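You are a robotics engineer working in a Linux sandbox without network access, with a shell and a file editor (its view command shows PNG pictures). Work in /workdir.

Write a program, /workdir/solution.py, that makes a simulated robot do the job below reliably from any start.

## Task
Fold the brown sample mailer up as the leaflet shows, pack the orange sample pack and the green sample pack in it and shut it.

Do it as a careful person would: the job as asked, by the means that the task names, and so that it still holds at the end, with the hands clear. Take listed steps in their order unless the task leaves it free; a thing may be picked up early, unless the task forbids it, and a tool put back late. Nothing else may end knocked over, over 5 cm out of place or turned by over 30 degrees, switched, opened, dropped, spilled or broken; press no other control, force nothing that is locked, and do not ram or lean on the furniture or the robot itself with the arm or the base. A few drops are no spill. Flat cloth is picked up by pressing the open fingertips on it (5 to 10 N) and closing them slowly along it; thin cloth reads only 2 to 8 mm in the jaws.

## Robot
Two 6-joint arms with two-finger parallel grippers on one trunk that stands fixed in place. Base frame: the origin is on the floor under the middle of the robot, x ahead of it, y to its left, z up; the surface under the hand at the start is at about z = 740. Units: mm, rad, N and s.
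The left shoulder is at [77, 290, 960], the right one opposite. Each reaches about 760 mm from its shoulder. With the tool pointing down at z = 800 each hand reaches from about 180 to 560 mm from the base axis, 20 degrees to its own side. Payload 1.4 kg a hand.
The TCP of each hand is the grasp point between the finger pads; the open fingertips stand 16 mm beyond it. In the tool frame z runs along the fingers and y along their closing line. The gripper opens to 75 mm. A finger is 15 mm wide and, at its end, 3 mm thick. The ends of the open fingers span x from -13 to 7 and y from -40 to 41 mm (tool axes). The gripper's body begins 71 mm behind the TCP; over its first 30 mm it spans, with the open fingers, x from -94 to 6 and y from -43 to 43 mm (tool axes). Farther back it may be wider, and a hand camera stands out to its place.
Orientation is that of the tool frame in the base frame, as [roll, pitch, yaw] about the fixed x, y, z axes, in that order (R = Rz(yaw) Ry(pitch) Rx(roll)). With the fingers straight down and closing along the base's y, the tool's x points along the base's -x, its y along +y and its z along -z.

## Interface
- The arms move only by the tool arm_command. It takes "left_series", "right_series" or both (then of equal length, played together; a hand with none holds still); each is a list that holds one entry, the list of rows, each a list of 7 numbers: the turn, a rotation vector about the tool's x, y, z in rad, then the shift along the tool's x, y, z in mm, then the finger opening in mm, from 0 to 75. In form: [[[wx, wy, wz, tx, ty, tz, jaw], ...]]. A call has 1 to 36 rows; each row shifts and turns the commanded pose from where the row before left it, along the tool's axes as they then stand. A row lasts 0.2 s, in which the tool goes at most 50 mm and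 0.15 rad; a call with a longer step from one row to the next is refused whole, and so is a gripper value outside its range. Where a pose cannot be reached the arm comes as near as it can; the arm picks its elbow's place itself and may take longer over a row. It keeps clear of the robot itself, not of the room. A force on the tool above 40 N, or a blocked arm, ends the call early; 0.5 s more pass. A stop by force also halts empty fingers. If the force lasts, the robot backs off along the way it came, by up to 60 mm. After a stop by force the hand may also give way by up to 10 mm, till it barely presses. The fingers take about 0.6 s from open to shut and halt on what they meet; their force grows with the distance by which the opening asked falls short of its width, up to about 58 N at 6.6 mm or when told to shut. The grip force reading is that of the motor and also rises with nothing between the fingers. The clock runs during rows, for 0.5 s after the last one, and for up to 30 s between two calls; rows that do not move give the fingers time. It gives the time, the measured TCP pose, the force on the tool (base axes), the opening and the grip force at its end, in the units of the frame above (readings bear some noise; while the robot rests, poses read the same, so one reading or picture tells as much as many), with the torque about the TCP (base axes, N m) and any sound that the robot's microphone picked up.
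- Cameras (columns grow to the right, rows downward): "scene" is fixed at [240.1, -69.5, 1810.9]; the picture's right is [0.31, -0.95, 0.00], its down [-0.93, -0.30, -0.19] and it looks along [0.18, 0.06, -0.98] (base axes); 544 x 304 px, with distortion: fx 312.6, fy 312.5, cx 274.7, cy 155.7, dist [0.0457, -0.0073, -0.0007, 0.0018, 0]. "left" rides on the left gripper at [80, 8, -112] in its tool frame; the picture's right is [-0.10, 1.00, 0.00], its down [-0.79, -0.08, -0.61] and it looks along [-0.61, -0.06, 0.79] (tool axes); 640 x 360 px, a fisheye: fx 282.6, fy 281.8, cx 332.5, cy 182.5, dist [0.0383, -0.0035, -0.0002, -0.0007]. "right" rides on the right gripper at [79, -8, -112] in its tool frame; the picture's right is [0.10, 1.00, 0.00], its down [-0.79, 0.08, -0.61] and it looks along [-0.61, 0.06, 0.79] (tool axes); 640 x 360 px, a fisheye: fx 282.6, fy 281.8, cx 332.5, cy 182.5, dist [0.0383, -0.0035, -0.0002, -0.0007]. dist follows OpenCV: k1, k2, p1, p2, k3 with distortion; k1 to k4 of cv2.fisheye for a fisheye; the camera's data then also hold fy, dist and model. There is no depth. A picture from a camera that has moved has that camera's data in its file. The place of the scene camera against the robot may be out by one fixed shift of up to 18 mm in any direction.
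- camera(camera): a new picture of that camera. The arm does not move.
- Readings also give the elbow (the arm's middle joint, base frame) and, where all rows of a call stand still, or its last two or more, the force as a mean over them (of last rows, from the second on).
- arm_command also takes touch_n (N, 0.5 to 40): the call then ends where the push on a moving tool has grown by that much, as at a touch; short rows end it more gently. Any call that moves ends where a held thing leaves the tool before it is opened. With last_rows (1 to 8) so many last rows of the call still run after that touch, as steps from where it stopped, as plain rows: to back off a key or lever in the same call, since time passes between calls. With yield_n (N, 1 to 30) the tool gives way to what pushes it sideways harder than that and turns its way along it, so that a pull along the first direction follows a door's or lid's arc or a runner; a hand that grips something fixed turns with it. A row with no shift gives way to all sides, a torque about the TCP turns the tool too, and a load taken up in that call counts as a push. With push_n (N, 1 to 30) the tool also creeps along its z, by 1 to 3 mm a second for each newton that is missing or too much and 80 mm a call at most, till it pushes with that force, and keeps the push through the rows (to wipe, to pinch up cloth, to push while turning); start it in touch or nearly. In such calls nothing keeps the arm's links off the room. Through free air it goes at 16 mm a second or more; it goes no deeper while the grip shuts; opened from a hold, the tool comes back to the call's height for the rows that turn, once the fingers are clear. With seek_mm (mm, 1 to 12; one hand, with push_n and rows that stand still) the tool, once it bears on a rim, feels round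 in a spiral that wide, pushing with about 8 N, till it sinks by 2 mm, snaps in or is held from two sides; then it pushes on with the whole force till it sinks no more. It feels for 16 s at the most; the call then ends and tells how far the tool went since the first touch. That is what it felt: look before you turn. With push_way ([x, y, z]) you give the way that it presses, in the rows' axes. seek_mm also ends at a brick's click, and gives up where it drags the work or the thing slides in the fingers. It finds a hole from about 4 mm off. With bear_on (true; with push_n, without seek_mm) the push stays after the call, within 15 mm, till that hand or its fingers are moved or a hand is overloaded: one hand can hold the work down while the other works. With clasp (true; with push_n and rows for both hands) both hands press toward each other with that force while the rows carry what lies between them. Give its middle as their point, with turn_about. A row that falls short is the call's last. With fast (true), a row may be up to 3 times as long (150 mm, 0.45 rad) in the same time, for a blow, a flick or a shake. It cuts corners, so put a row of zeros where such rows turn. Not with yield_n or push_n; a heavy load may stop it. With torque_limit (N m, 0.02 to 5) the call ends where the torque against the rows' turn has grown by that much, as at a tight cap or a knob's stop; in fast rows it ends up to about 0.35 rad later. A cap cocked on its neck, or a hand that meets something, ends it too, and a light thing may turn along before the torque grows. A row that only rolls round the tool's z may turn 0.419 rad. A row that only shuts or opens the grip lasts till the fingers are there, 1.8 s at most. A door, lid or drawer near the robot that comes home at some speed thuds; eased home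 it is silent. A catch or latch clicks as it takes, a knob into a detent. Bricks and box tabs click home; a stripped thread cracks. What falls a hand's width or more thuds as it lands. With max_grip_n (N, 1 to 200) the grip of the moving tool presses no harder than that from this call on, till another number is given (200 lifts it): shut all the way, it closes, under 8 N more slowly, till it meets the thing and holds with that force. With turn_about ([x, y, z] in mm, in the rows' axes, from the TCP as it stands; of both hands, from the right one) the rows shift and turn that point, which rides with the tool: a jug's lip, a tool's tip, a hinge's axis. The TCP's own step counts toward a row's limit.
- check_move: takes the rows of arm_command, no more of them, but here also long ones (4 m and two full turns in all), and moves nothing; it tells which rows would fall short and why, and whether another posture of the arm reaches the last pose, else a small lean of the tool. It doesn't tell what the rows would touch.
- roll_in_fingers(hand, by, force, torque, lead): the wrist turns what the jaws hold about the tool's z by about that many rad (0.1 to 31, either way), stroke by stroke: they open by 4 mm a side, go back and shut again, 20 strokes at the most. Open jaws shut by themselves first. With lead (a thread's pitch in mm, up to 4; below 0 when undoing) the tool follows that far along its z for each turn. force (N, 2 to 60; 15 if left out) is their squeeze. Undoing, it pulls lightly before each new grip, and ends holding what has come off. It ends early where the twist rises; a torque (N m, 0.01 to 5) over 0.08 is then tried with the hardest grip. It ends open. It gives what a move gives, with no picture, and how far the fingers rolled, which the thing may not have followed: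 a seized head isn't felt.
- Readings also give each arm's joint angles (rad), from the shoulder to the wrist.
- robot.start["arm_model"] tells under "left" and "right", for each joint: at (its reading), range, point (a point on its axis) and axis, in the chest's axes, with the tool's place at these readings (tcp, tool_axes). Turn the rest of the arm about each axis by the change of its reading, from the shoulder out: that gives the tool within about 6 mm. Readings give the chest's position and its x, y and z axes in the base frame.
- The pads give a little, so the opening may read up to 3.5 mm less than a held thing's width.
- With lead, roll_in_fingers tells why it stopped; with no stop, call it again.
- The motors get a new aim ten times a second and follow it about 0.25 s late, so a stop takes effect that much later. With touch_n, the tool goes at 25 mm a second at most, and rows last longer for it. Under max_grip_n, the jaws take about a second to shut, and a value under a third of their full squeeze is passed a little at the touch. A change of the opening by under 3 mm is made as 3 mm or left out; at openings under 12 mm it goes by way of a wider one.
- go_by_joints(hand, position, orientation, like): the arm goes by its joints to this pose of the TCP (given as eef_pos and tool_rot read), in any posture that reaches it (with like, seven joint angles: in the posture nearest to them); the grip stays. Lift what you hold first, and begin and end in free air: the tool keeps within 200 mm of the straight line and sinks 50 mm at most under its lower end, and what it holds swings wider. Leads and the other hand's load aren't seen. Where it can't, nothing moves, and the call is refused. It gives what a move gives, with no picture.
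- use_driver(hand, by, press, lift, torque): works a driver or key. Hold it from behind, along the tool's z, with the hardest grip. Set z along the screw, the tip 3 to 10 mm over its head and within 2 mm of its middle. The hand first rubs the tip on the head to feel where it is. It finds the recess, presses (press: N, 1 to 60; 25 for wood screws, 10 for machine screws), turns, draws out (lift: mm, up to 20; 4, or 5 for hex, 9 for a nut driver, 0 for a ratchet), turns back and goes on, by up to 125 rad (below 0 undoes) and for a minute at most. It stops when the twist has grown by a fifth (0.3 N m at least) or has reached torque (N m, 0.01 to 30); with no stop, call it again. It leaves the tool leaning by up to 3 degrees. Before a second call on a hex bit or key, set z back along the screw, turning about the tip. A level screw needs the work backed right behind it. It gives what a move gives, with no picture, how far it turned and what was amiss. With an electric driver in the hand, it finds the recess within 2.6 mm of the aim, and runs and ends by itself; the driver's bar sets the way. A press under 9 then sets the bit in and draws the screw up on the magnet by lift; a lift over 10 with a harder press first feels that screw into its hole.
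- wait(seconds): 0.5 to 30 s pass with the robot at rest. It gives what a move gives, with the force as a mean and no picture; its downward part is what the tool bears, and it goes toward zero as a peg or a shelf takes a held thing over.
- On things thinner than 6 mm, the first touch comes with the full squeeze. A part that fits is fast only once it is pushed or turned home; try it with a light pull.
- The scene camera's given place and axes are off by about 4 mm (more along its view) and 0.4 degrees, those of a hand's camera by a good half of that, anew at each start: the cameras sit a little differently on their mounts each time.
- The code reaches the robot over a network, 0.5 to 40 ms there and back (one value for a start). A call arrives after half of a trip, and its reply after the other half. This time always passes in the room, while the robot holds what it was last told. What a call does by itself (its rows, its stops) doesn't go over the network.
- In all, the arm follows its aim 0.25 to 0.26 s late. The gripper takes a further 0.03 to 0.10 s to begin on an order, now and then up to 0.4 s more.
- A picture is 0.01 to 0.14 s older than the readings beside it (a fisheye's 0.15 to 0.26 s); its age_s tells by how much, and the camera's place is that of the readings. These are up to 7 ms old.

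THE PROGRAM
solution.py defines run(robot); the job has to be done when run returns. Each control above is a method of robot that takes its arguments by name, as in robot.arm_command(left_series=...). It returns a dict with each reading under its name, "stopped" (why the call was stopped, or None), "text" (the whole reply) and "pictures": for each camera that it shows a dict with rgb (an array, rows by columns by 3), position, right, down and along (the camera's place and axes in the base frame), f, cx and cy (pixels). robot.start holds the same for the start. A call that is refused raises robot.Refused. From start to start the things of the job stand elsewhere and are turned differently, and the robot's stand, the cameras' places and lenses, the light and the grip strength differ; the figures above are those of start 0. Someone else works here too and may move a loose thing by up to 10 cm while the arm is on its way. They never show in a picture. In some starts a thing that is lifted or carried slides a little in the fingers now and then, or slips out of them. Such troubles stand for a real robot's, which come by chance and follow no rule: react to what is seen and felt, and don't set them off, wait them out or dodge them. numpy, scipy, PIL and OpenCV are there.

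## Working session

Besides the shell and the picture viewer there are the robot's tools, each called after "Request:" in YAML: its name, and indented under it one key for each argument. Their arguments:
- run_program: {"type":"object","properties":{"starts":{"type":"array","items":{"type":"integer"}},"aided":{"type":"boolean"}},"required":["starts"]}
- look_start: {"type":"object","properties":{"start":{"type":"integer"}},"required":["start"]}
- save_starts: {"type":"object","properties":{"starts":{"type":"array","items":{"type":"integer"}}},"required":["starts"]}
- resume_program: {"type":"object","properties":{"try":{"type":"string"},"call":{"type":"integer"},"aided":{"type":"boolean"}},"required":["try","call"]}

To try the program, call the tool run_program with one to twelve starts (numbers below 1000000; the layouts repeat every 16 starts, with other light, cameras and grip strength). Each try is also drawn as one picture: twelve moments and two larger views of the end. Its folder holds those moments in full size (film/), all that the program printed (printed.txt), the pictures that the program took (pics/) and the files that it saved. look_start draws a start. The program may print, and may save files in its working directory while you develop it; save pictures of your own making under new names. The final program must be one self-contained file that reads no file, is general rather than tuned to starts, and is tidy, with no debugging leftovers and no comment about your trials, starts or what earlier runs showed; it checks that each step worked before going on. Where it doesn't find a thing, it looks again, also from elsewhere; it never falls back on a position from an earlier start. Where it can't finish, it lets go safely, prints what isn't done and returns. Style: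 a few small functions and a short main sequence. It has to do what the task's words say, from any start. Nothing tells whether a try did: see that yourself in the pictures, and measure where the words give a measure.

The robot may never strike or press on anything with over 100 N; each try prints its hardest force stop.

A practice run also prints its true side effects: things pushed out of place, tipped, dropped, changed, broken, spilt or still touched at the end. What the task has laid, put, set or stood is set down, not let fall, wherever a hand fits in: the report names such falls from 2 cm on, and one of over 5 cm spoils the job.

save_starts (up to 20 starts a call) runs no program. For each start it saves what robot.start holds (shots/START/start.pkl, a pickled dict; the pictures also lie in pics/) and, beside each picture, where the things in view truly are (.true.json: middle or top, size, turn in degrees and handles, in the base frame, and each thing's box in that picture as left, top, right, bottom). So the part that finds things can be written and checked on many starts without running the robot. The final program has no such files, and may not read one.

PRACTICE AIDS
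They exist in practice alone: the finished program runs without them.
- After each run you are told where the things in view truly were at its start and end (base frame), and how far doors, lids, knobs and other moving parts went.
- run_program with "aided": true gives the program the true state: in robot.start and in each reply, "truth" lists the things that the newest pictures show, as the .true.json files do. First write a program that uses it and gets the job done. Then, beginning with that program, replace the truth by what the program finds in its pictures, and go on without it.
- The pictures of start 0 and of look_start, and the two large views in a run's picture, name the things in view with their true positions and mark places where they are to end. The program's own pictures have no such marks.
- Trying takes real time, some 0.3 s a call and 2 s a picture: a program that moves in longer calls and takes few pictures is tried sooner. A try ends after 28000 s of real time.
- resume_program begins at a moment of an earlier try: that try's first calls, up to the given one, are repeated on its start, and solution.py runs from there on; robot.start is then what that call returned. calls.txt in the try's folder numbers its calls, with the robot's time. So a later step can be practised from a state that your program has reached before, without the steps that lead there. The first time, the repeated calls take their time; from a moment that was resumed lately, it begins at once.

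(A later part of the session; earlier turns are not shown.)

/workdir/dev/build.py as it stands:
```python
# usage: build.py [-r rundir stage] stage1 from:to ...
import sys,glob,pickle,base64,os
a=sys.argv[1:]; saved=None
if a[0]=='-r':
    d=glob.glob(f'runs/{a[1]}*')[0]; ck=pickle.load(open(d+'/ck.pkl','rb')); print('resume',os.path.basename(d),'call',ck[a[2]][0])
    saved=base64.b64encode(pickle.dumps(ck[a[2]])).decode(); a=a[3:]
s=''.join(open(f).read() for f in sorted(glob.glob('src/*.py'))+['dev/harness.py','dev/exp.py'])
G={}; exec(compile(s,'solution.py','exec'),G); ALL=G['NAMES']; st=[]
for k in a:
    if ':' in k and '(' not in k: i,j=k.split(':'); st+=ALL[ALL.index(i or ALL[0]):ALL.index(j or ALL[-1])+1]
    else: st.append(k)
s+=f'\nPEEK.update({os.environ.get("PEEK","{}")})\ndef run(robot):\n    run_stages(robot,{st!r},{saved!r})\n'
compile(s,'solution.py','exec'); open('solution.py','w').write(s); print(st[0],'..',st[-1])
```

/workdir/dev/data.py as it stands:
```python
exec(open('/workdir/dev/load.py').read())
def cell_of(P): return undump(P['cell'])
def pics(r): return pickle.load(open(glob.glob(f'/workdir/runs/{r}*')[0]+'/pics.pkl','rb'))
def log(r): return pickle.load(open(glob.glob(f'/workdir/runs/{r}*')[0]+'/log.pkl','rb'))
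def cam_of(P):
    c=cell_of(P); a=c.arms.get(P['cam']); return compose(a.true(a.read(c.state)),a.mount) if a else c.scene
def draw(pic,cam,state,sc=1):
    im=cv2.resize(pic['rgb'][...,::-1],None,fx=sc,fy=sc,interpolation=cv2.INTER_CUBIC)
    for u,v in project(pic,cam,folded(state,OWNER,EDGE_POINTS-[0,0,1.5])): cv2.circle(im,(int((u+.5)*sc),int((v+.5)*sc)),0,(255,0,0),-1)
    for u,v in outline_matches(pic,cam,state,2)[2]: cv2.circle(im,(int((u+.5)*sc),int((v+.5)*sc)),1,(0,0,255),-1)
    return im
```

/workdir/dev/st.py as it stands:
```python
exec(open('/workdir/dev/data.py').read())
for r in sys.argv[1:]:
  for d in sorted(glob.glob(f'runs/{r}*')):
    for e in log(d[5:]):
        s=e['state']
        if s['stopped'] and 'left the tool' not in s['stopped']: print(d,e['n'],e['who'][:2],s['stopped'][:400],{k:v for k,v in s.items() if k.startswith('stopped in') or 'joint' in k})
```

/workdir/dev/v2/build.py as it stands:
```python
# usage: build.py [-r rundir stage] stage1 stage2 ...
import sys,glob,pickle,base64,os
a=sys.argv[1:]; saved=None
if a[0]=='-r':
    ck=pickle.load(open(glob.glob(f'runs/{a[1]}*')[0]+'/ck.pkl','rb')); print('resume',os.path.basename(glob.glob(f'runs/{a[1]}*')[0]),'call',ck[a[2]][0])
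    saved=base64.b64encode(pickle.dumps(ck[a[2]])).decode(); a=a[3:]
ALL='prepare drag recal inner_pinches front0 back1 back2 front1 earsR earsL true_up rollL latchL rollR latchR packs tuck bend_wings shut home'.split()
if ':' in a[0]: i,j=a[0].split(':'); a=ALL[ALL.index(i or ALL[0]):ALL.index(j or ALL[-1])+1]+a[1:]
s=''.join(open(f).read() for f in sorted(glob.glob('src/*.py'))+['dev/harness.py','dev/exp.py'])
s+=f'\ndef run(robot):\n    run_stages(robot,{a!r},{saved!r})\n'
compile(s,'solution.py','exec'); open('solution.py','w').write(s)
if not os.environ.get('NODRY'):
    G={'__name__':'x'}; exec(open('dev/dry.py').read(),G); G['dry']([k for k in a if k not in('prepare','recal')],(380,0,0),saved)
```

```bash
cd /workdir && ls dev; cat dev/harness.py 2>/dev/null | head -150; cat src/b_mailer.py
```

```text
Q.py
base0.py
bot.py
build.py
c1.py
c2.py
c3.py
c4.py
c5.py
calerr.py
calview.py
cam.py
colS.pkl
crop.py
data.py
dry.py
e.py
end.py
exp.py
exp_old.py
exp_v1.py
fit0.py
flex.py
fmax.py
harness.py
k1.py
k2.py
kin.py
lay.py
leaf.py
leaf2.py
load.py
lv.py
model.py
mont.py
obs.pkl
p.py
p.sh
packs.py
packs2.py
pk.py
pk2.py
pk3.py
pk4.py
q.py
range.py
relook.py
sl.py
src_v1
st.py
sub.py
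sync.py
t1.py
t10.py
t11.py
t12.py
t13.py
t14.py
t2.py
t3.py
t4.py
t5.py
t6.py
t7.py
t8.py
t9.py
tab.py
tidy.py
tr.py
v1.py
v2
v2.py

# ================= DEV HARNESS
import pickle, base64, traceback, sys, contextlib
np.set_printoptions(precision=1, suppress=True, linewidth=200)
REF={'left outer wall':(0,98.2),'right outer wall':(0,-98.2),'back wall':(61.5,0),'front wall':(-61.5,0)}
SHORT={'left outer wall':'Lo','left wall top':'Lt','left inner wall':'Li','right outer wall':'Ro','right wall top':'Rt','right inner wall':'Ri','front wall':'F','back wall':'B','left front ear':'LFe','right front ear':'RFe','left back ear':'LBe','right back ear':'RBe','lid':'lid','left lid wing':'Lw','right lid wing':'Rw','tuck flap':'T'}
PEEK={}
def callers():
    f=sys._getframe(2); out=[]
    while f and f.f_code.co_name not in('persist','run_stages_'):
        if f.f_code.co_name not in('play','go','go_both','travel','grip','f','wait','<dictcomp>','<listcomp>','look_'): out.append(f.f_code.co_name)
        f=f.f_back
    return out
class Spy:
    def __init__(s, robot, n=0):
        s.r=robot; s.start=robot.start; s.n=n; s.Refused=robot.Refused; s.truth=robot.start.get('truth'); s.pics=[]; s.cell=None; s.log=[]
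    def __getattr__(s, name):
        def f(**kw):
            who=callers()
            try: r=getattr(s.r,name)(**kw)
            except s.Refused as e: print('  [REFUSED in %s: %s]'%(who,str(e)[:200])); raise
            s.n+=1; c=s.cell
            if r.get('truth'): s.truth=r['truth']
            for k in r:
                if not k.startswith(('left_','right_','chest','left joints','right joints')) and k not in('time','text','truth','pictures','stops so far') and not k.startswith('stopped in') and r[k]: print('  [call %d %s: %s]'%(s.n,k,'slid' if 'left the tool' in str(r[k]) else str(r[k])[:70]))
            if name=='arm_command':
                hands=[k[:-7] for k in kw if 'series' in k]; c.state=r
                s.log.append(dict(n=s.n,who=who,state={k:v for k,v in r.items() if k not in('pictures','text')},told={h:a.told for h,a in c.arms.items()},hands=hands,tip={h:c.tip(h) for h in SIDE},aim={h:c.aim(h) for h in SIDE},place=c.place.copy()))
                show(c,who[0] if who else '',hands,[k for w in who for k in PEEK.get(w,())])
            if name=='camera': s.pics.append(dict(n=s.n,who=who,cam=kw['camera'],pic=r['pictures'][kw['camera']],truth=r.get('truth'),cell=dump(c)))
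            return r
        return f
def dump(c):
    d={k:v for k,v in c.__dict__.items() if k not in('robot','arms','state')}
    return pickle.dumps((d,{h:a.__dict__ for h,a in c.arms.items()},{k:v for k,v in c.state.items() if k not in('pictures','text','truth')}))
def undump(blob):
    d,arms,st=pickle.loads(blob); c=Cell.__new__(Cell); c.pitch_on_pack=dict.fromkeys(SIDE,0); c.found_x=400; c.__dict__.update(d); c.state=st; c.arms={}
    for h in arms: a=Arm.__new__(Arm); a.__dict__.update(arms[h]); c.arms[h]=a
    return c
def true_place(truth):
    a=[];b=[];m=None
    for t in truth or []:
        if t['name'][20:] in REF: a.append(REF[t['name'][20:]]); b.append(t['pivot'][:2])
        if t['name']=='brown sample mailer': m=t
    if len(a)<3: return m and np.array([*m['centre'][:2],(m['yaw']+270)%360-180])
    a=np.array(a)@[1,1j];b=np.array(b)@[1,1j]; w=np.angle(((b-b.mean())*np.conj(a-a.mean())).sum()); c=b.mean()-np.exp(1j*w)*a.mean()
    return np.array([c.real,c.imag,np.degrees(w)])
def angles(c): return {SHORT[t['name'][20:]]:t['now'] for t in c.robot.truth or [] if t['name'][20:] in SHORT}
def show(c, label='', hands=(), cams=()):
    n=c.robot.n
    for k in cams: c.picture(k)
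    A=angles(c); T=c.robot.truth or []; m=[t for t in T if t['name']=='brown sample mailer']
    s='%d %s:'%(n,label)
    for h in hands if label not in('watch','survey') else ():
        s+=' %s%s e%s f%s g%.0f/%.0f'%(h[0].upper(),c.tip(h)[0],c.tip(h)[0]-c.aim(h)[0],np.round(c.state[h+'_wrist_force']).astype(int),c.state[h+'_finger_gap'],c.state[h+'_grasp_force'])
    if m:
        pl=true_place(T); s+=' |box %s z%d t%d|'%((pl-c.place-getattr(c,'gauge',0)),m[0]['centre'][2]-741,m[0]['tilt'])
        for t in T:
            x=rz(-pl[2])@(np.array(t.get('centre',[0,0,0]))-[*pl[:2],740])
            if 'pack' in t['name'] and abs(x[1])<80: s+=' %su=%d %sz=%d'%(t['name'][0],x[0],t['name'][0],x[2])
    print(' '.join(s.split()),' '.join('%s=%d'%(k,round(A[k])) for k in SHORT.values() if k in A))
def key(n):
    w=n.split(); return {'front':'F','back':'B','tuck':'T'}.get(n,n) if len(w)==1 else w[0][0].upper()+{'front':'Fe','back':'Be','wing':'w','outer':'o','rim':'t','inner':'i'}[w[1]]
def instrument():
    G=globals(); look0,cal0,see0=look,calibrate,see_pack
    def look_(c,*hands):
        before=c.place.copy(); look0(c,*hands); k=(len(hands) or 2)+1
        T=list({t['name']:t for P in c.robot.pics[-k:] for t in P['truth'] or []}.values()); c.robot.truth=T; A=angles(c)
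        for P in c.robot.pics[-k:]: P['shape']=c.shape()
        print(c.robot.n,'LOOK',c.place.round(),'moved',(c.place-before).round(),'err%s'%(true_place(T)-c.place-getattr(c,'gauge',0)) if true_place(T) is not None else '',' '.join('%s=%d%s'%(key(n),round(a),'(%d)'%round(A[key(n)]) if key(n) in A and abs(A[key(n)]-a)>(1.2 if n in('front','back') else 4) else '') for n,a in c.angles.items()))
    def cal_(c):
        cal0(c); c.gauge=true_place(c.robot.truth)-c.place if c.robot.truth else 0; print(c.robot.n,'CAL',c.place,'gauge',c.gauge)
    def see_(c,h):
        p=see0(c,h); T=[t for t in c.robot.truth or [] if t['name'].startswith(PACK[h])]
        print(c.robot.n,'PACK',PACK[h],p,*['true %s'%np.r_[c.frame()[1].T@(t['centre']-c.frame()[0]-np.r_[(getattr(c,'gauge',0)*np.ones(3))[:2],0]),(t['yaw']-c.place[2])%180] for t in T]); return p
    G['look'],G['calibrate'],G['see_pack']=look_,cal_,see_
    for i,s in enumerate(STEPS): STEPS[i]=(s[0],G[s[1].__name__],*s[2:])
def stage_name(s): return s[1].__name__+''.join(a[0].upper() for a in s[2:])
NAMES=[stage_name(s) for s in STEPS]
def run_stages(robot, stages, saved=None):
    with open('log.txt','w') as f, contextlib.redirect_stdout(f): run_stages_(robot,stages,saved)
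    L=open('log.txt').read().split('\n'); print('\n'.join(l[:120] for l in L if l.startswith(('Trouble','While','Not done','END','Traceback')))[-600:])
def run_stages_(robot, stages, saved=None):
    instrument(); spy=Spy(robot); ck={}
    if saved:
        spy.n,blob=pickle.loads(base64.b64decode(saved)); c=undump(blob); c.robot=spy
    else: c=Cell(spy)
    spy.cell=c
    try:
        for name in stages:
            print('==',name,'call',spy.n,'t',c.state['time'])
            if name not in NAMES: eval(name if '(' in name else name+'(c)')
            elif not persist(c,*STEPS[NAMES.index(name)][1:]): print('Not done',name); break
            ck[name]=(spy.n,dump(c))
    except Exception:
        print('\n'.join(l[:160] for l in traceback.format_exc().split('\n') if not l.startswith('    '))[-500:]); print('Traceback')
    print('END',name,c.state['time'])
    for P in spy.pics: P['pic'].pop('warmth',None)
    pickle.dump(ck,open('ck.pkl','wb')); pickle.dump(spy.pics,open('pics.pkl','wb')); pickle.dump(spy.log,open('log.pkl','wb'))

# ---------------------------------------------------------------- the mailer
# Mailer frame: origin on the table under the middle of the floor panel, u toward the lid, v to the left.
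# A panel: the one it hangs on, a point of their crease, the way from the crease into it, its outline when flat.

def mirrored(half):
    return half + [(u, -v) for u, v in half[::-1]]


EAR = [(65, 94.8), (122.3, 94.8), (119.7, 127.3), (106.3, 151.3), (68, 151.3), (65, 148)]
WING = [(127.5, 86.7), (127.5, 93), (129, 98), (138, 112.5), (157.5, 129.2), (178.3, 140.4), (218.2, 140.4), (237.6, 86.7)]
INNER = [(-58.8, 168), (-56, 227.8), (-46, 227.8), (-45, 231), (-21, 231), (-20, 227.8)]
PANELS = {"floor": (None, (0, 0), (1, 0), mirrored([(-61.5, 98.2), (61.5, 98.2)])),
          "front": ("floor", (-61.5, 0), (-1, 0), mirrored([(-113.5, 3), (-117, 8), (-124, 10), (-124, 94.8), (-61.5, 94.8)])),
          "back": ("floor", (61.5, 0), (1, 0), mirrored([(61.5, 94.8), (124.6, 94.8)])),
          "lid": ("back", (124.6, 0), (1, 0), mirrored([(124.6, 86.7), (244, 86.7)])),
          "tuck": ("lid", (244, 0), (1, 0), mirrored([(244, 82.8), (284, 81.8), (295, 74.6), (300.4, 62.5)]))}
for _hand, _side in SIDE.items():
    for _name, _parent, _crease, _outline in (
            ("front ear", "front", 94.8, [(-u, v) for u, v in EAR]), ("back ear", "back", 94.8, EAR), ("wing", "lid", 86.7, WING),
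            ("outer", "floor", 98.2, [(-63, 98.2), (-63, 161), (63, 161), (63, 98.2)]),
            ("rim", _hand + " outer", 161, [(-59.1, 161), (-58.8, 168), (58.8, 168), (59.1, 161)]),
            ("inner", _hand + " rim", 168, INNER + [(-u, v) for u, v in INNER[::-1]])):
        PANELS[_hand + " " + _name] = _parent, (0, _crease * _side), (0, _side), [(u, v * _side) for u, v in _outline]


def fold(angles):
    """Each panel's pose (from its flat place to its folded one) at these crease angles; those left out are 0."""
    poses = {None: (np.zeros(3), np.eye(3))}
    for name, (parent, crease, way, _) in PANELS.items():
        R, pivot = turn(np.radians(angles.get(name, 0)) * np.array([way[1], -way[0], 0])), np.array([*crease, CARD / 2])
        poses[name] = compose(poses[parent], (pivot - R @ pivot, R))
    return poses


def frame(place):
    return np.array([place[0], place[1], TABLE]), rz(place[2])


def folded(shape, owner, points):
    """Where points of the flat blank are in the base frame. A shape is x, y, yaw and then the creases' angles."""
    poses = fold(dict(zip(CREASES, shape[3:])))
    p, R = (np.array(part)[owner] for part in zip(*[compose(frame(shape), poses[name]) for name in PANELS]))
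    return p + np.einsum("nij,nj->ni", R, points)


def edge_samples():
    """Along all panels' sides: the panel's number, a point and the direction there that leads off the panel."""
    for owner, (_, _, _, outline) in enumerate(PANELS.values()):
        polygon = np.array(outline if cv2.contourArea(np.float32(outline), True) < 0 else outline[::-1], float)
        for a, b in zip(polygon, np.roll(polygon, -1, 0)):
            n = int(norm(b - a) // 4)
            for i in range(n):
                yield owner, [*(a + (b - a) * (i + 0.5) / n), CARD], [a[1] - b[1], b[0] - a[0], 0] / norm(b - a)


CREASES = list(PANELS)[1:]
OWNER, EDGE_POINTS, EDGE_NORMALS = map(np.array, zip(*edge_samples()))
```

```bash
cd /workdir && python3 dev/build.py :raise_front
```

```text
calibrate .. raise_front
```

Request:
run_program:
  starts: [104,103,106,101]
  aided: true

```text
start 104: the program ran to its end; ended at 473 s after 323 calls; force stops 0; side effects: sample mailer is still touched; picture: runs/126_start104/film.png
truly, at the start (base frame, mm): brown sample mailer middle [374.0, 146.0, 741.0], turned -128.0 degrees; orange sample pack middle [479.0, 496.0, 749.0], turned 142.0 degrees; brown sample mailer inside top [377.0, 144.0, 743.0], turned -128.0 degrees; green sample pack middle [417.0, -227.0, 749.0], turned -145.0 degrees; brown sample mailer left front ear middle [375.0, 299.0, 741.0], turned to -0.0 degrees (shut 90.0, open 0.0); brown sample mailer right lid wing middle [454.0, -55.0, 741.0], turned to 0.0 degrees (shut 90.0, open 0.0); brown sample mailer front wall middle [300.0, 202.0, 741.0], turned to 0.0 degrees (shut 90.0, open 0.0); brown sample mailer right inner wall middle [252.0, -12.0, 741.0], turned to 0.0 degrees (shut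 90.0, open 0.0); brown sample mailer right back ear middle [372.0, -7.0, 741.0], turned to 0.0 degrees (shut 90.0, open 0.0); brown sample mailer left inner wall middle [495.0, 304.0, 741.0], turned to 0.0 degrees (shut 90.0, open 0.0); brown sample mailer left wall top middle [474.0, 277.0, 741.0], turned to 0.0 degrees (shut 90.0, open 0.0)
truly, at the end (base frame, mm): brown sample mailer middle [391.0, 0.0, 741.0], turned -89.0 degrees; orange sample pack middle [370.0, 440.0, 749.0], turned -180.0 degrees; brown sample mailer inside top [395.0, 0.0, 743.0], turned -89.0 degrees; green sample pack middle [412.0, -383.0, 749.0], turned -179.0 degrees; brown sample mailer back wall middle [454.0, 1.0, 773.0], turned to 86.5 degrees (shut 90.0, open 0.0); brown sample mailer front wall middle [331.0, -1.0, 773.0], turned to 92.5 degrees (shut 90.0, open 0.0); brown sample mailer left outer wall middle [389.0, 130.0, 742.0], turned to 0.0 degrees (shut 90.0, open 0.0); brown sample mailer left back ear middle [471.0, 116.0, 770.0], turned to -44.0 degrees (shut 90.0, open 0.0); brown sample mailer left front ear middle [314.0, 117.0, 772.0], turned to -32.9 degrees (shut 90.0, open 0.0); brown sample mailer lid middle [497.0, 2.0, 848.0], turned to -40.0 degrees (shut 90.0, open 0.0); brown sample mailer left wall top middle [388.0, 165.0, 742.0], turned to 0.0 degrees (shut 90.0, open 0.0); brown sample mailer right outer wall middle [393.0, -130.0, 742.0], turned to 0.0 degrees (shut 90.0, open 0.0); brown sample mailer right back ear middle [475.0, -113.0, 771.0], turned to -44.0 degrees (shut 90.0, open 0.0); brown sample mailer left lid wing middle [496.0, 112.0, 849.0], turned to 1.4 degrees (shut 90.0, open 0.0); brown sample mailer right front ear middle [318.0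, -119.0, 772.0], turned to -32.9 degrees (shut 90.0, open 0.0); brown sample mailer left inner wall middle [387.0, 198.0, 750.0], turned to 15.4 degrees (shut 90.0, open 0.0)
truly, parts that move: brown sample mailer left front ear turns from 90 (shut) to 0 (open) degrees: -0 at the start, -60 to -0 on the way, -32.9 at the end; brown sample mailer right lid wing turns from 90 (shut) to 0 (open) degrees: 0 at the start, 0 to 0 on the way, 0 at the end; brown sample mailer front wall turns from 90 (shut) to 0 (open) degrees: 0 at the start, 0 to 155.4 on the way, 92.5 at the end; brown sample mailer right inner wall turns from 90 (shut) to 0 (open) degrees: 0 at the start, -0.2 to 40.7 on the way, 16 at the end; brown sample mailer right back ear turns from 90 (shut) to 0 (open) degrees: 0 at the start, -77.8 to 0 on the way, -44 at the end; brown sample mailer left inner wall turns from 90 (shut) to 0 (open) degrees: 0 at the start, -0.1 to 44.4 on the way, 15.4 at the end; brown sample mailer left wall top turns from 90 (shut) to 0 (open) degrees: 0 at the start, -0.7 to 11.1 on the way, 0 at the end; brown sample mailer left outer wall turns from 90 (shut) to 0 (open) degrees: 0 at the start, -0.2 to 0.7 on the way, 0 at the end
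END raise_front 473.2

start 103: the program ran to its end; ended at 521 s after 379 calls; force stops 1, the hardest at 43 N; side effects: sample mailer is still touched; picture: runs/126_start103/film.png
truly, at the start (base frame, mm): brown sample mailer middle [289.0, 22.0, 741.0], turned -72.0 degrees; orange sample pack middle [337.0, 409.0, 749.0], turned 54.0 degrees; brown sample mailer inside top [293.0, 23.0, 743.0], turned -72.0 degrees; green sample pack middle [360.0, -331.0, 749.0], turned -131.0 degrees; brown sample mailer right outer wall middle [329.0, -102.0, 741.0], turned to 0.0 degrees (shut 90.0, open 0.0); brown sample mailer left back ear middle [339.0, 167.0, 741.0], turned to 0.0 degrees (shut 90.0, open 0.0); brown sample mailer right wall top middle [340.0, -135.0, 741.0], turned to 0.0 degrees (shut 90.0, open 0.0); brown sample mailer right inner wall middle [351.0, -167.0, 741.0], turned to 0.0 degrees (shut 90.0, open 0.0); brown sample mailer right front ear middle [240.0, -123.0, 741.0], turned to -0.0 degrees (shut 90.0, open 0.0); brown sample mailer left lid wing middle [431.0, 184.0, 741.0], turned to 0.0 degrees (shut 90.0, open 0.0); brown sample mailer right back ear middle [414.0, -66.0, 741.0], turned to 0.0 degrees (shut 90.0, open 0.0); brown sample mailer left outer wall middle [249.0, 146.0, 741.0], turned to 0.0 degrees (shut 90.0, open 0.0); brown sample mailer left wall top middle [238.0, 179.0, 741.0], turned to 0.0 degrees (shut 90.0, open 0.0); brown sample mailer left inner wall middle [228.0, 211.0, 741.0], turned to 0.0 degrees (shut 90.0, open 0.0); brown sample mailer back wall middle [378.0, 51.0, 741.0], turned to -0.0 degrees (shut 90.0, open 0.0); brown sample mailer front wall middle [201.0, -7.0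, 741.0], turned to 0.0 degrees (shut 90.0, open 0.0)
truly, at the end (base frame, mm): brown sample mailer middle [373.0, 3.0, 741.0], turned -91.0 degrees; orange sample pack middle [338.0, 440.0, 749.0], turned 1.0 degrees; brown sample mailer inside top [377.0, 2.0, 743.0], turned -91.0 degrees; green sample pack middle [398.0, -382.0, 749.0], turned -179.0 degrees; brown sample mailer back wall middle [437.0, 2.0, 773.0], turned to 85.6 degrees (shut 90.0, open 0.0); brown sample mailer front wall middle [311.0, 3.0, 773.0], turned to 87.7 degrees (shut 90.0, open 0.0); brown sample mailer left outer wall middle [375.0, 132.0, 741.0], turned to 0.0 degrees (shut 90.0, open 0.0); brown sample mailer left back ear middle [458.0, 116.0, 770.0], turned to -44.9 degrees (shut 90.0, open 0.0); brown sample mailer left front ear middle [306.0, 125.0, 771.0], turned to -14.1 degrees (shut 90.0, open 0.0); brown sample mailer lid middle [483.0, 1.0, 846.0], turned to -41.5 degrees (shut 90.0, open 0.0); brown sample mailer left wall top middle [375.0, 167.0, 742.0], turned to 0.0 degrees (shut 90.0, open 0.0); brown sample mailer right outer wall middle [372.0, -127.0, 741.0], turned to -0.0 degrees (shut 90.0, open 0.0); brown sample mailer right back ear middle [455.0, -113.0, 770.0], turned to -44.9 degrees (shut 90.0, open 0.0); brown sample mailer left lid wing middle [484.0, 111.0, 847.0], turned to 1.4 degrees (shut 90.0, open 0.0); brown sample mailer right front ear middle [302.0, -118.0, 771.0], turned to -14.1 degrees (shut 90.0, open 0.0); brown sample mailer left inner wall middle [376.0, 200.0, 750.0], turned to 16.1 degrees (shut 90.0, open 0.0)
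truly, parts that move: brown sample mailer right outer wall turns from 90 (shut) to 0 (open) degrees: 0 at the start, -0.1 to 0.9 on the way, -0 at the end; brown sample mailer left back ear turns from 90 (shut) to 0 (open) degrees: 0 at the start, -78.9 to 0.1 on the way, -44.9 at the end; brown sample mailer right wall top turns from 90 (shut) to 0 (open) degrees: 0 at the start, -0.5 to 9.9 on the way, 0 at the end; brown sample mailer right inner wall turns from 90 (shut) to 0 (open) degrees: 0 at the start, -0.1 to 43 on the way, 18 at the end; brown sample mailer right front ear turns from 90 (shut) to 0 (open) degrees: -0 at the start, -29.7 to -0 on the way, -14.1 at the end; brown sample mailer left lid wing turns from 90 (shut) to 0 (open) degrees: 0 at the start, 0 to 8.6 on the way, 1.4 at the end; brown sample mailer right back ear turns from 90 (shut) to 0 (open) degrees: 0 at the start, -78.9 to 0 on the way, -44.9 at the end; brown sample mailer left outer wall turns from 90 (shut) to 0 (open) degrees: 0 at the start, -0.1 to 0.8 on the way, 0 at the end
Trouble: a move was stopped: stopped in row 9 (right hand): the force on the tool passed its limit at 43 N (the readings
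END raise_front 521.2

start 106: the program ran to its end; ended at 430 s after 301 calls; force stops 0; side effects: sample mailer is still touched; picture: runs/126_start106/film.png
truly, at the start (base frame, mm): brown sample mailer middle [390.0, 101.0, 741.0], turned -78.0 degrees; orange sample pack middle [412.0, 478.0, 749.0], turned 130.0 degrees; brown sample mailer inside top [394.0, 102.0, 743.0], turned -78.0 degrees; green sample pack middle [466.0, -183.0, 749.0], turned 16.0 degrees; brown sample mailer left wall top middle [355.0, 262.0, 741.0], turned to 0.0 degrees (shut 90.0, open 0.0); brown sample mailer left inner wall middle [347.0, 295.0, 741.0], turned to 0.0 degrees (shut 90.0, open 0.0); brown sample mailer left outer wall middle [362.0, 228.0, 741.0], turned to 0.0 degrees (shut 90.0, open 0.0); brown sample mailer right front ear middle [327.0, -39.0, 741.0], turned to -0.0 degrees (shut 90.0, open 0.0); brown sample mailer left front ear middle [275.0, 200.0, 741.0], turned to -0.0 degrees (shut 90.0, open 0.0); brown sample mailer left back ear middle [454.0, 240.0, 741.0], turned to 0.0 degrees (shut 90.0, open 0.0); brown sample mailer front wall middle [300.0, 81.0, 741.0], turned to 0.0 degrees (shut 90.0, open 0.0); brown sample mailer right outer wall middle [419.0, -26.0, 741.0], turned to 0.0 degrees (shut 90.0, open 0.0); brown sample mailer right wall top middle [426.0, -60.0, 741.0], turned to 0.0 degrees (shut 90.0, open 0.0); brown sample mailer right inner wall middle [433.0, -94.0, 741.0], turned to 0.0 degrees (shut 90.0, open 0.0); brown sample mailer back wall middle [481.0, 121.0, 741.0], turned to -0.0 degrees (shut 90.0, open 0.0); brown sample mailer left lid wing middle [548.0, 249.0, 741.0], turned to 0.0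 degrees (shut 90.0, open 0.0)
truly, at the end (base frame, mm): brown sample mailer middle [398.0, 1.0, 741.0], turned -91.0 degrees; orange sample pack middle [376.0, 446.0, 749.0], turned -180.0 degrees; brown sample mailer inside top [402.0, 1.0, 743.0], turned -91.0 degrees; green sample pack middle [419.0, -380.0, 749.0], turned 2.0 degrees; brown sample mailer back wall middle [461.0, 0.0, 773.0], turned to 88.0 degrees (shut 90.0, open 0.0); brown sample mailer front wall middle [336.0, 2.0, 773.0], turned to 89.5 degrees (shut 90.0, open 0.0); brown sample mailer left outer wall middle [400.0, 131.0, 742.0], turned to 0.0 degrees (shut 90.0, open 0.0); brown sample mailer left back ear middle [482.0, 114.0, 771.0], turned to -45.0 degrees (shut 90.0, open 0.0); brown sample mailer left front ear middle [328.0, 122.0, 772.0], turned to -21.8 degrees (shut 90.0, open 0.0); brown sample mailer lid middle [503.0, 0.0, 848.0], turned to -41.1 degrees (shut 90.0, open 0.0); brown sample mailer left wall top middle [400.0, 166.0, 742.0], turned to -0.0 degrees (shut 90.0, open 0.0); brown sample mailer right outer wall middle [396.0, -129.0, 741.0], turned to -0.0 degrees (shut 90.0, open 0.0); brown sample mailer right back ear middle [479.0, -114.0, 771.0], turned to -45.0 degrees (shut 90.0, open 0.0); brown sample mailer left lid wing middle [505.0, 110.0, 849.0], turned to 1.4 degrees (shut 90.0, open 0.0); brown sample mailer right front ear middle [325.0, -119.0, 772.0], turned to -21.8 degrees (shut 90.0, open 0.0); brown sample mailer left inner wall middle [401.0, 199.0, 750.0], turned to 15.6 degrees (shut 90.0, open 0.0)
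truly, parts that move: brown sample mailer left wall top turns from 90 (shut) to 0 (open) degrees: 0 at the start, -1.3 to 9.3 on the way, -0 at the end; brown sample mailer left inner wall turns from 90 (shut) to 0 (open) degrees: 0 at the start, -0.1 to 42.9 on the way, 15.6 at the end; brown sample mailer left outer wall turns from 90 (shut) to 0 (open) degrees: 0 at the start, -0.1 to 0.8 on the way, 0 at the end; brown sample mailer right front ear turns from 90 (shut) to 0 (open) degrees: -0 at the start, -42.6 to -0 on the way, -21.8 at the end; brown sample mailer left front ear turns from 90 (shut) to 0 (open) degrees: -0 at the start, -42.6 to -0 on the way, -21.8 at the end; brown sample mailer left back ear turns from 90 (shut) to 0 (open) degrees: 0 at the start, -78.9 to 0 on the way, -45 at the end; brown sample mailer front wall turns from 90 (shut) to 0 (open) degrees: 0 at the start, 0 to 150.4 on the way, 89.5 at the end; brown sample mailer right outer wall turns from 90 (shut) to 0 (open) degrees: 0 at the start, -0.1 to 0.7 on the way, -0 at the end
END raise_front 430.4

start 101: the program ran to its end; ended at 439 s after 302 calls; force stops 0; side effects: sample mailer is still touched; picture: runs/126_start101/film.png
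truly, at the start (base frame, mm): brown sample mailer middle [268.0, -54.0, 741.0], turned -109.0 degrees; orange sample pack middle [359.0, 372.0, 749.0], turned 47.0 degrees; brown sample mailer inside top [272.0, -56.0, 743.0], turned -109.0 degrees; green sample pack middle [264.0, -337.0, 749.0], turned -18.0 degrees; brown sample mailer right lid wing middle [406.0, -220.0, 741.0], turned to 0.0 degrees (shut 90.0, open 0.0); brown sample mailer right back ear middle [314.0, -200.0, 741.0], turned to 0.0 degrees (shut 90.0, open 0.0); brown sample mailer lid middle [442.0, -116.0, 741.0], turned to 0.0 degrees (shut 90.0, open 0.0); brown sample mailer back wall middle [356.0, -85.0, 741.0], turned to -0.0 degrees (shut 90.0, open 0.0); brown sample mailer left front ear middle [222.0, 92.0, 741.0], turned to -0.0 degrees (shut 90.0, open 0.0); brown sample mailer left outer wall middle [311.0, 68.0, 741.0], turned to 0.0 degrees (shut 90.0, open 0.0); brown sample mailer left wall top middle [323.0, 101.0, 741.0], turned to 0.0 degrees (shut 90.0, open 0.0); brown sample mailer right outer wall middle [225.0, -177.0, 741.0], turned to 0.0 degrees (shut 90.0, open 0.0); brown sample mailer right wall top middle [213.0, -210.0, 741.0], turned to 0.0 degrees (shut 90.0, open 0.0); brown sample mailer tuck flap middle [525.0, -145.0, 741.0], turned to -0.0 degrees (shut 90.0, open 0.0); brown sample mailer left inner wall middle [334.0, 133.0, 741.0], turned to 0.0 degrees (shut 90.0, open 0.0); brown sample mailer front wall middle [181.0, -24.0, 741.0], turned to 0.0 degrees (shut 90.0, open 0.0)
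truly, at the end (base frame, mm): brown sample mailer middle [372.0, 0.0, 741.0], turned -89.0 degrees; orange sample pack middle [349.0, 437.0, 749.0], turned 0.0 degrees; brown sample mailer inside top [376.0, 0.0, 743.0], turned -89.0 degrees; green sample pack middle [382.0, -386.0, 749.0], turned 0.0 degrees; brown sample mailer back wall middle [437.0, 1.0, 773.0], turned to 85.2 degrees (shut 90.0, open 0.0); brown sample mailer front wall middle [310.0, 0.0, 773.0], turned to 88.5 degrees (shut 90.0, open 0.0); brown sample mailer left outer wall middle [371.0, 130.0, 741.0], turned to 0.0 degrees (shut 90.0, open 0.0); brown sample mailer left back ear middle [454.0, 116.0, 770.0], turned to -43.1 degrees (shut 90.0, open 0.0); brown sample mailer left front ear middle [300.0, 121.0, 771.0], turned to -18.0 degrees (shut 90.0, open 0.0); brown sample mailer lid middle [482.0, 1.0, 846.0], turned to -40.5 degrees (shut 90.0, open 0.0); brown sample mailer left wall top middle [371.0, 165.0, 741.0], turned to 0.0 degrees (shut 90.0, open 0.0); brown sample mailer right outer wall middle [374.0, -130.0, 741.0], turned to 0.0 degrees (shut 90.0, open 0.0); brown sample mailer right back ear middle [456.0, -114.0, 770.0], turned to -43.1 degrees (shut 90.0, open 0.0); brown sample mailer left lid wing middle [481.0, 112.0, 848.0], turned to 1.4 degrees (shut 90.0, open 0.0); brown sample mailer right front ear middle [303.0, -121.0, 771.0], turned to -18.0 degrees (shut 90.0, open 0.0); brown sample mailer left inner wall middle [370.0, 198.0, 751.0], turned to 17.4 degrees (shut 90.0, open 0.0)
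truly, parts that move: brown sample mailer right lid wing turns from 90 (shut) to 0 (open) degrees: 0 at the start, 0 to 0 on the way, 0 at the end; brown sample mailer right back ear turns from 90 (shut) to 0 (open) degrees: 0 at the start, -76.5 to 0 on the way, -43.1 at the end; brown sample mailer lid turns from 90 (shut) to 0 (open) degrees: 0 at the start, -82 to 10.5 on the way, -40.5 at the end; brown sample mailer back wall turns from 90 (shut) to 0 (open) degrees: -0 at the start, -0.8 to 160.8 on the way, 85.2 at the end; brown sample mailer left front ear turns from 90 (shut) to 0 (open) degrees: -0 at the start, -35.8 to -0 on the way, -18 at the end; brown sample mailer left outer wall turns from 90 (shut) to 0 (open) degrees: 0 at the start, -0.1 to 0.8 on the way, 0 at the end; brown sample mailer left wall top turns from 90 (shut) to 0 (open) degrees: 0 at the start, -0.9 to 11 on the way, 0 at the end; brown sample mailer right outer wall turns from 90 (shut) to 0 (open) degrees: 0 at the start, -0.1 to 0.7 on the way, 0 at the end
END raise_front 439.1
```

```bash
cd /workdir; python3 dev/p.py 126_start104 raise_back raise_back | cut -c1-170; python3 dev/p.py 126_start103 start_sideR start_sideR | cut -c1-170
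```

```text
# 126_start104
216 pinch_up: R[-95 32 84] e[-2 -3 0] f[0 0 1] g75/0
217 pinch_up: R[-95 31 9] e[-2 -4 1] f[-1 0 2] g75/0
218 settle: R[-90 39 9] e[3 4 1] f[-2 -3 1] g75/0
219 settle: R[-94 34 7] f[3 3 -2] g75/0
220 settle: R[-92 36 9] e[2 1 1] f[0 1 -2] g75/0
221 settle: R[-94 33 6] e[-1 -2 -1] f[3 3 -2] g75/0
222 pinch_up: R[-88 33 2] e[-1 -2 -1] f[-3 -4 2] g75/0
223 pinch_up: R[-96 28 -6] e[-10 -8 -8] f[3 2 27] g74/0
224 pinch_up: R[-98 28 -5] e[-10 -7 -8] f[2 2 26] g70/10
225 pinch_up: R[-90 29 12] e[-3 -6 -7] f[1 1 27] g68/10 F=27
226 pinch_up: R[-84 30 21] e[-3 -5 -8] f[2 0 26] g59/22 F=47
227 pinch_up: R[-84 31 26] e[-3 -4 -4] f[0 0 3] g58/0 F=20
228 pinch_up: R[-82 32 24] e[-1 -3 -6] f[-3 -1 4] g58/0 L[28 223 224] f[-1 1 0] g75/0
229 pinch_up: R[-88 34 33] e[-2 -1 -2] f[5 2 -2] g74/0
230 pinch_up: R[-96 35 71] e[-4 0 -2] f[2 4 0] g74/0
231 watch: |[1 1 -1]|
234 LOOK [371 -2 -1] err[0 1 -1] F=20
235 take_lid: R[-70 -21 89] e[-2 -6 -2] f[2 2 0] g74/0
236 take_lid: R[-74 -24 10] e[-6 -9 -4] f[-2 -5 25] g74/0 z11 t9| F=9
237 take_lid: L[184 177 92] e[0 0 -4] f[0 1 2] g75/0 z10 t9|
238 take_lid: L[207 64 49] f[-6 0 3] g75/0 z10 t9|
239 take_lid: L[194 67 65] e[-1 -1 -2] f[5 -2 -2] g26/0 |[-2 0 0] z16 t15| F=15
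240 take_lid: R[-74 -26 7] e[-6 -11 -8] f[0 -2 27] g74/0 F=10 B=20 lid=8 Lw=9
241 take_lid: R[-55 -28 -2] e[-14 -13 -7] f[-1 -2 27] g20/0 |[-5 0 0]|
242 take_lid: L[78 66 148] e[2 0 0] f[4 -1 -2] g26/0 |[-5 0 0]| B=74
243 take_lid: L[79 66 142] e[3 -2 2] f[-2 0 1] g13/1 |[-5 0 0]| Lw=1
244 take_lid: L[77 67 141] f[2 1 5] g2/57 |[-5 0 0]| lid=14
245 overbend: L[62 66 144] e[-11 -2 3] f[7 4 4] g2/58 |[-5 0 0]| B=86 lid=1
246 overbend: L[71 66 142] e[4 -2 2] f[4 2 7] g2/58 |[-5 0 0]| B=84 lid=-2
247 overbend: L[64 66 141] e[4 -2 5] f[6 4 13] g2/57 |[-5 0 0]| B=92 lid=-12
248 overbend: L[40 66 133] e[-9 -2 1] f[6 4 3] g2/58 |[-5 0 0]| B=120 lid=-44
249 overbend: L[32 66 128] e[-7 -2 1] f[6 3 6] g2/58 |[-5 0 0]| B=129 lid=-51
250 overbend: L[24 66 123] e[-5 -2 3] f[4 5 8] g2/58 |[-5 0 0]| B=136 lid=-57
251 overbend: L[20 67 118] e[-2 -1 7] f[3 5 14] g2/58 |[-5 0 0]| B=141 LBe=-12 RBe=-12 lid=-61 T=-3
252 overbend: L[14 67 108] e[-3 -1 8] f[2 8 23] g2/58 |[-5 0 0]| B=148 LBe=-28 RBe=-28 lid=-68
253 overbend: L[9 67 100] e[-5 -1 5] f[3 8 18] g2/58 |[-5 0 0]| B=156 LBe=-59 RBe=-59 lid=-78
254 overbend: L[7 67 95] e[-7 -1 0] f[5 8 20] g2/58 |[-5 0 0]| B=161 LBe=-78 RBe=-78 lid=-82
255 overbend: L[10 66 97] e[-4 -2 3] f[0 7 14] g2/58 |[-5 0 0]|
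257 raise_back: L[65 66 142] e[-6 -2 2] f[-6 1 0] g2/58 |[-4 -1 -1]| B=99 LBe=-44 RBe=-44 lid=-20
258 raise_back: L[66 67 141] e[-4 -1 1] f[-2 0 0] g40/0 |[-4 -1 -1]| lid=-31
259 raise_back: L[88 176 144] e[-2 -2 -1] f[3 0 -1] g60/0 |[-4 -1 -1]| B=89
260 lift: R[-39 -13 71] e[3 2 1] f[0 1 -2] g20/0 |[-4 0 -1]| lid=-39
261 watch: |[-4 0 -1]|
264 LOOK [366 -2 -1] moved [-5 0 0] F=12 B=89 lid=-39 LBe=-45 RBe=-45
# 126_start103
177 pinch_up: R[-11 -200 83] f[3 0 0] g72/0
178 pinch_up: R[-14 -200 7] e[-4 -2 0] f[0 -1 2] g72/0
179 settle: R[-3 -197 8] e[7 1 1] f[-3 -1 2] g72/0
180 settle: R[-12 -198 6] e[-2 0 -1] f[4 1 -3] g72/0
181 settle: R[-9 -198 8] f[1 0 -2] g72/0
182 settle: R[-9 -198 7] f[2 -1 0] g72/0
183 pinch_up: R[-11 -193 3] f[-3 -2 2] g72/0
184 pinch_up: R[-14 -198 -2] e[-4 -6 -4] f[-1 2 28] g71/0
185 pinch_up: R[-14 -200 -2] e[-4 -6 -4] f[0 2 26] g67/8
186 pinch_up: R[-12 -194 13] e[-2 -2 -4] f[0 0 25] g65/15 Rt=10 Ri=14
187 pinch_up: R[-13 -189 21] e[-3 -1 -4] f[-2 -2 20] g57/6 Rt=0 Ri=43
188 pinch_up: R[-12 -190 24] e[-2 -1 -2] f[-1 0 5] g57/5 Rt=3
189 pinch_up: R[-10 -197 32] e[0 -2 1] f[1 1 -2] g75/0 Rt=0 Ri=18
190 pinch_up: R[-10 -201 73] e[0 -3 0] f[3 2 -1] g75/0
194 LOOK [363 0 -1] Ri=18
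```

```bash
cd /workdir && cat dev/fmax.py; python3 dev/fmax.py 124 126 | head -24; python3 dev/fmax.py 126
```

```text
exec(open('/workdir/dev/data.py').read())
import collections
M=collections.defaultdict(dict); R=[d.split('/')[-1] for a in sys.argv[1:] for d in sorted(glob.glob(f'/workdir/runs/{a}*'))]
for r in R:
    for l in log(r):
        for h in SIDE:
            k=(l['who'][-1],l['who'][0],h[0]); M[k][r]=max(M[k].get(r,0),norm(l['state'][h+'_wrist_force']))
print(R)
for k,v in M.items():
    if max(v.values())>28: print(*k,*['%d'%v.get(r,0) for r in R])
['124_start1', '124_start11', '124_start13', '124_start16', '124_start19', '124_start20', '124_start25', '124_start6', '126_start101', '126_start103', '126_start104', '126_start106']
start_side pinch_up l 28 28 28 27 27 28 27 27 29 28 29 26
start_side pinch_up r 27 27 29 29 28 27 28 28 28 28 28 28
raise_back pinch_up r 28 28 27 28 28 26 29 27 27 28 27 27
raise_back take_lid r 27 27 28 28 29 27 32 29 27 31 27 27
raise_back overbend l 22 22 23 26 24 25 23 22 23 24 24 28
raise_back overbend r 28 28 28 29 28 28 33 28 28 32 27 28
raise_back raise_back r 27 27 27 28 28 26 33 28 27 31 28 27
fold_ears watch r 24 24 24 26 25 24 28 28 0 0 0 0
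fold_ears fold_ear r 24 24 24 27 25 25 29 28 0 0 0 0
square_ends square_ends r 23 23 24 26 24 24 28 28 0 0 0 0
square_ends draw_ends_together r 24 24 24 27 25 24 28 28 0 0 0 0
square_ends settle r 24 24 23 0 0 0 0 28 0 0 0 0
close_side watch l 25 25 28 26 22 23 28 26 0 0 0 0
close_side raise_side l 26 26 28 26 22 23 28 24 0 0 0 0
close_side raise_side r 24 24 24 28 25 24 28 27 0 0 0 0
close_side settle r 24 24 24 26 24 24 29 27 0 0 0 0
close_side roll_side l 30 30 26 32 28 31 29 24 0 0 0 0
close_side roll_side r 23 23 20 26 22 20 29 27 0 0 0 0
close_side lock_tabs l 32 32 33 34 31 32 35 32 0 0 0 0
close_side lock_tabs r 29 29 30 33 30 27 30 28 0 0 0 0
close_side press l 30 30 26 32 31 29 30 29 0 0 0 0
close_side press r 28 28 27 26 27 28 29 28 0 0 0 0
close_side unpin l 25 25 25 26 23 25 28 26 0 0 0 0
['126_start101', '126_start103', '126_start104', '126_start106']
start_side pinch_up l 29 28 29 26
start_side pinch_up r 28 28 28 28
raise_back pinch_up r 27 28 27 27
raise_back take_lid r 27 31 27 27
raise_back overbend l 23 24 24 28
raise_back overbend r 28 32 27 28
raise_back raise_back r 27 31 28 27
```

```bash
cd /workdir && python3 dev/st.py 126 | cut -c1-400; grep -n "Trouble" runs/126_start103/log.txt | cut -c1-60; python3 dev/p.py 126_start103 raise_back raise_front | cut -c1-150 | head -80
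```

```text
runs/126_start103 225 ['take_lid', 'raise_back'] stopped in row 9 (right hand): the force on the tool passed its limit at 43 N (the readings are from after the stop); the commanded pose is now the measured one {'left_joint angles': [0.079, 0.276, 0.0, 1.52, 1.398, 1.077, -1.47], 'right_joint angles': [0.955, 0.377, 0.0, 2.382, -0.04, 1.443, -0.73], "right joints allow a turn about the tool's z of"
177:Trouble: a move was stopped: stopped in row 9 (right han
# 126_start103
195 pinch_up: R[-92 34 83] f[0 0 2] g75/0
196 pinch_up: R[-93 31 9] e[0 -4 1] f[0 0 1] g75/0
197 settle: R[-92 37 9] e[2 2 1] f[-1 -4 1] g75/0
198 settle: R[-93 35 7] f[2 2 -1] g75/0
199 settle: R[-94 34 7] f[3 2 -2] g75/0
200 settle: R[-92 39 10] e[1 4 2] f[-3 -4 1] g75/0
201 pinch_up: R[-86 37 3] e[0 2 0] f[-3 -2 1] g75/0
202 pinch_up: R[-92 31 -3] e[-6 -4 -6] f[6 1 28] g75/0
203 pinch_up: R[-94 31 -3] e[-6 -4 -6] f[4 0 27] g69/3
204 pinch_up: R[-86 32 12] e[0 -3 -7] f[-2 0 25] g65/8 F=26
205 pinch_up: R[-82 35 24] e[0 0 -5] f[5 1 2] g57/0 F=16
206 pinch_up: R[-80 34 19] e[1 -1 -10] f[1 1 24] g56/0 L[34 220 224] f[2 0 1] g75/0
207 pinch_up: R[-79 34 22] e[2 -2 -7] f[-5 -2 5] g57/0 |[2 -1 0]|
208 pinch_up: R[-87 35 32] e[-1 0 -3] f[5 2 -2] g75/0 |[3 -1 0]|
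209 pinch_up: R[-96 35 70] e[-3 0 -4] f[3 4 -1] g75/0 |[3 -1 0]|
210 watch: |[2 -1 0]|
213 LOOK [365 0 -1] moved [2 0 0] F=17
214 slide: L[-1 100 61] f[-2 2 1] R[-1 -104 59] e[-1 -4 -2] f[-1 -2 1]
215 slide: L[-4 102 13] e[-4 2 0] f[-1 0 2] R[-1 -104 12] e[-2 -4 -2] f[0 -1 2]
216 slide: L[-4 102 2] e[-3 2 -2] f[0 0 7] R[0 -104 2] e[-1 -4 -2] f[0 0 11]
217 bear_down: L[-4 103 2] e[-3 3 -3] f[-2 1 10]
218 slide: L[-4 103 3] e[5 3 -1] f[4 -1 1] R[4 -102 3] e[12 -2 -1] f[4 0 5] |[7 0 1]|
219 slide: L[4 99 62] e[4 -1 1] f[0 0 -1] R[6 -100 60] e[5 0 -2] f[0 -1 -2] |[6 0 0]|
220 watch: |[6 1 0]|
223 LOOK [343 1 1] moved [5 1 1]
224 take_lid: R[-71 -22 86] e[-3 -7 -6] f[1 2 -1] g75/0
[call 225 stopped: stopped in row 9 (right hand): the force on the tool passed its limit]
225 take_lid: R[-72 -24 12] e[-4 -8 -2] f[1 -1 5] g75/0 z9 t7| F=7
Trouble: a move was stopped: stopped in row 9 (right hand): the force on the tool passed its limit at 43 N (the readings are from after the stop); the
226 let_go: R[-71 -23 18] e[1 0 3] f[0 0 -1] g75/0 z2 t2|
227 let_go: R[-69 -23 100] e[3 0 3] f[0 1 -3] g75/0 F=14
228 watch: |[2 0 0]|
229 watch: |[2 0 0]|
232 LOOK [344 0 1]
233 slide: L[-6 104 62] e[-6 4 0] f[0 0 2] R[-3 -105 63] e[-3 -5 1] f[-1 -1 2]
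234 slide: L[-4 102 14] e[-4 2 0] f[1 0 2] R[-1 -103 13] e[0 -3 -1] f[0 -1 1]
235 slide: L[-3 102 3] e[-3 2 -2] f[-1 1 5] R[-1 -104 3] e[0 -4 -2] f[0 -1 7]
236 bear_down: L[-3 102 2] e[-3 2 -3] f[-3 2 13]
237 bear_down: R[-1 -104 2] e[0 -4 -2] f[1 0 10]
238 slide: L[-13 104 2] e[-23 4 -3] f[-7 1 12] R[-9 -105 2] e[-18 -5 -2] f[-6 -1 8] |[-12 0 0]|
239 slide: L[2 96 61] e[1 -4 -1] f[0 0 -3] R[2 -97 63] e[2 3 2] f[1 -1 -1] |[-11 1 0]|
240 watch: |[-11 1 0]|
243 LOOK [347 1 0] moved [-11 1 0]
244 slide: L[-3 101 62] e[-4 1 0] f[0 0 1] R[0 -101 61] f[-1 -1 2]
245 slide: L[-4 103 12] e[-4 3 -2] f[0 0 1] R[-1 -104 13] e[-1 -4 0] f[0 0 2]
246 slide: L[-3 102 2] e[-3 2 -2] f[-4 1 10] R[-1 -104 3] e[-1 -4 -2] f[-4 0 8]
247 bear_down: R[-2 -104 2] e[-2 -4 -2] f[1 1 12]
248 slide: L[4 101 2] e[-13 3 -3] f[-5 1 7] R[2 -105 2] e[-14 -4 -2] f[-6 1 11] |[2 -1 -1]|
249 slide: L[3 96 63] e[3 -4 1] f[1 0 -3] R[5 -98 62] e[6 2 1] f[0 0 -1] |[2 -1 -1]|
250 watch: |[2 -1 -1]|
253 LOOK [360 0 0] moved [2 0 0]
254 pinch_up: R[-92 34 83] e[2 -1 0] f[0 0 2] g75/0
255 pinch_up: R[-92 33 7] e[2 -2 0] f[0 0 1] g75/0
256 settle: R[-92 36 8] e[2 1 0] f[-1 -3 0] g75/0
257 settle: R[-94 34 6] f[2 3 -2] g75/0
258 settle: R[-92 38 10] e[2 3 3] f[0 -1 -2] g75/0
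259 settle: R[-94 33 6] e[-1 -2 -1] f[2 4 -1] g75/0
260 pinch_up: R[-93 31 2] e[-6 -4 -2] f[-3 -2 4] g75/0
261 pinch_up: R[-97 25 -6] e[-11 -10 -8] f[0 1 29] g75/0
262 pinch_up: R[-99 26 -6] e[-10 -10 -9] f[0 -1 28] g69/6
263 pinch_up: R[-90 29 12] e[-4 -6 -7] f[1 2 26] g64/8 F=30
264 pinch_up: R[-84 32 25] e[-3 -3 -4] f[2 0 3] g59/0 F=21
265 pinch_up: R[-81 31 20] e[0 -4 -9] f[-2 0 23] g57/0 L[38 221 224] f[2 1 1] g75/0
266 pinch_up: R[-82 32 23] e[-1 -3 -6] f[-1 -1 5] g58/0
267 pinch_up: R[-89 33 32] e[-3 -2 -2] f[4 2 0] g75/0
268 pinch_up: R[-96 34 69] e[-4 -1 -5] f[3 4 -1] g75/0
272 LOOK [361 0 0] F=22
273 slide: L[-3 100 63] e[-2 0 2] f[0 1 2] R[-3 -103 58] e[-4 -3 -4] f[1 -1 2]
274 slide: L[-3 102 14] e[-3 2 0] f[0 0 1] R[-2 -104 11] e[-2 -4 -3] f[1 0 1]
275 slide: L[-3 101 2] e[-3 1 -2] f[-1 2 8] R[-1 -103 2] e[-1 -3 -3] f[-3 -2 14]
276 bear_down: L[-3 102 2] e[-3 2 -2] f[0 1 10]
277 slide: L[-3 102 3] e[6 2 -2] f[3 -1 0] R[8 -100 3] e[16 0 -2] f[4 0 6] |[10 1 0]|
278 slide: L[3 98 63] e[3 -2 1] f[0 -1 -2] R[4 -100 59] e[4 0 -2] f[-1 0 -3] |[10 1 0]|
279 watch: |[9 1 0]|
282 LOOK [347 2 0] moved [9 2 0]
283 slide: L[-3 101 61] e[-3 1 -1] f[0 0 0] R[-6 -103 60] e[-6 -3 -2] f[0 0 2]
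284 slide: L[-3 102 13] e[-3 2 -1] f[0 0 1] R[-3 -103 11] e[-2 -3 -3] f[0 -1 2]
285 slide: L[-3 103 2] e[-3 3 -2] f[-1 1 8] R[-2 -103 2] e[-2 -3 -2] f[-1 0 13]
286 bear_down: L[-3 103 2] e[-3 3 -3] f[1 0 13]
```

```bash
cd /workdir && cat > solution.py <<'EOF'
def run(robot):
    s=robot.start
    for k,v in s.items():
        if k.startswith(('left_','right_')) and 'elbow' not in k: print(k,v)
    for t in s.get('truth',[]):
        if t['name']=='brown sample mailer' or 'back wall' in t['name'] or 'front wall' in t['name']: print(t)
EOF
ls runs/125_start104/film; ls runs/125_start104/pics | tail -30 | tr '\n' ' '
```

```text
00_0s.png
01_38s.png
02_79s.png
03_118s.png
04_166s.png
05_208s.png
06_283s.png
07_363s.png
08_446s.png
09_496s.png
10_531s.png
11_591s.png
353_left.json 353_left.png 354_right.json 354_right.png 355_scene.json 355_scene.png 374_left.json 374_left.png 375_right.json 375_right.png 376_scene.json 376_scene.png 385_left.json 385_left.png 386_right.json 386_right.png 387_scene.json 387_scene.png 396_left.json 396_left.png 397_right.json 397_right.png 398_scene.json 398_scene.png 415_left.json 415_left.png 416_right.json 416_right.png 417_scene.json 417_scene.png 
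```

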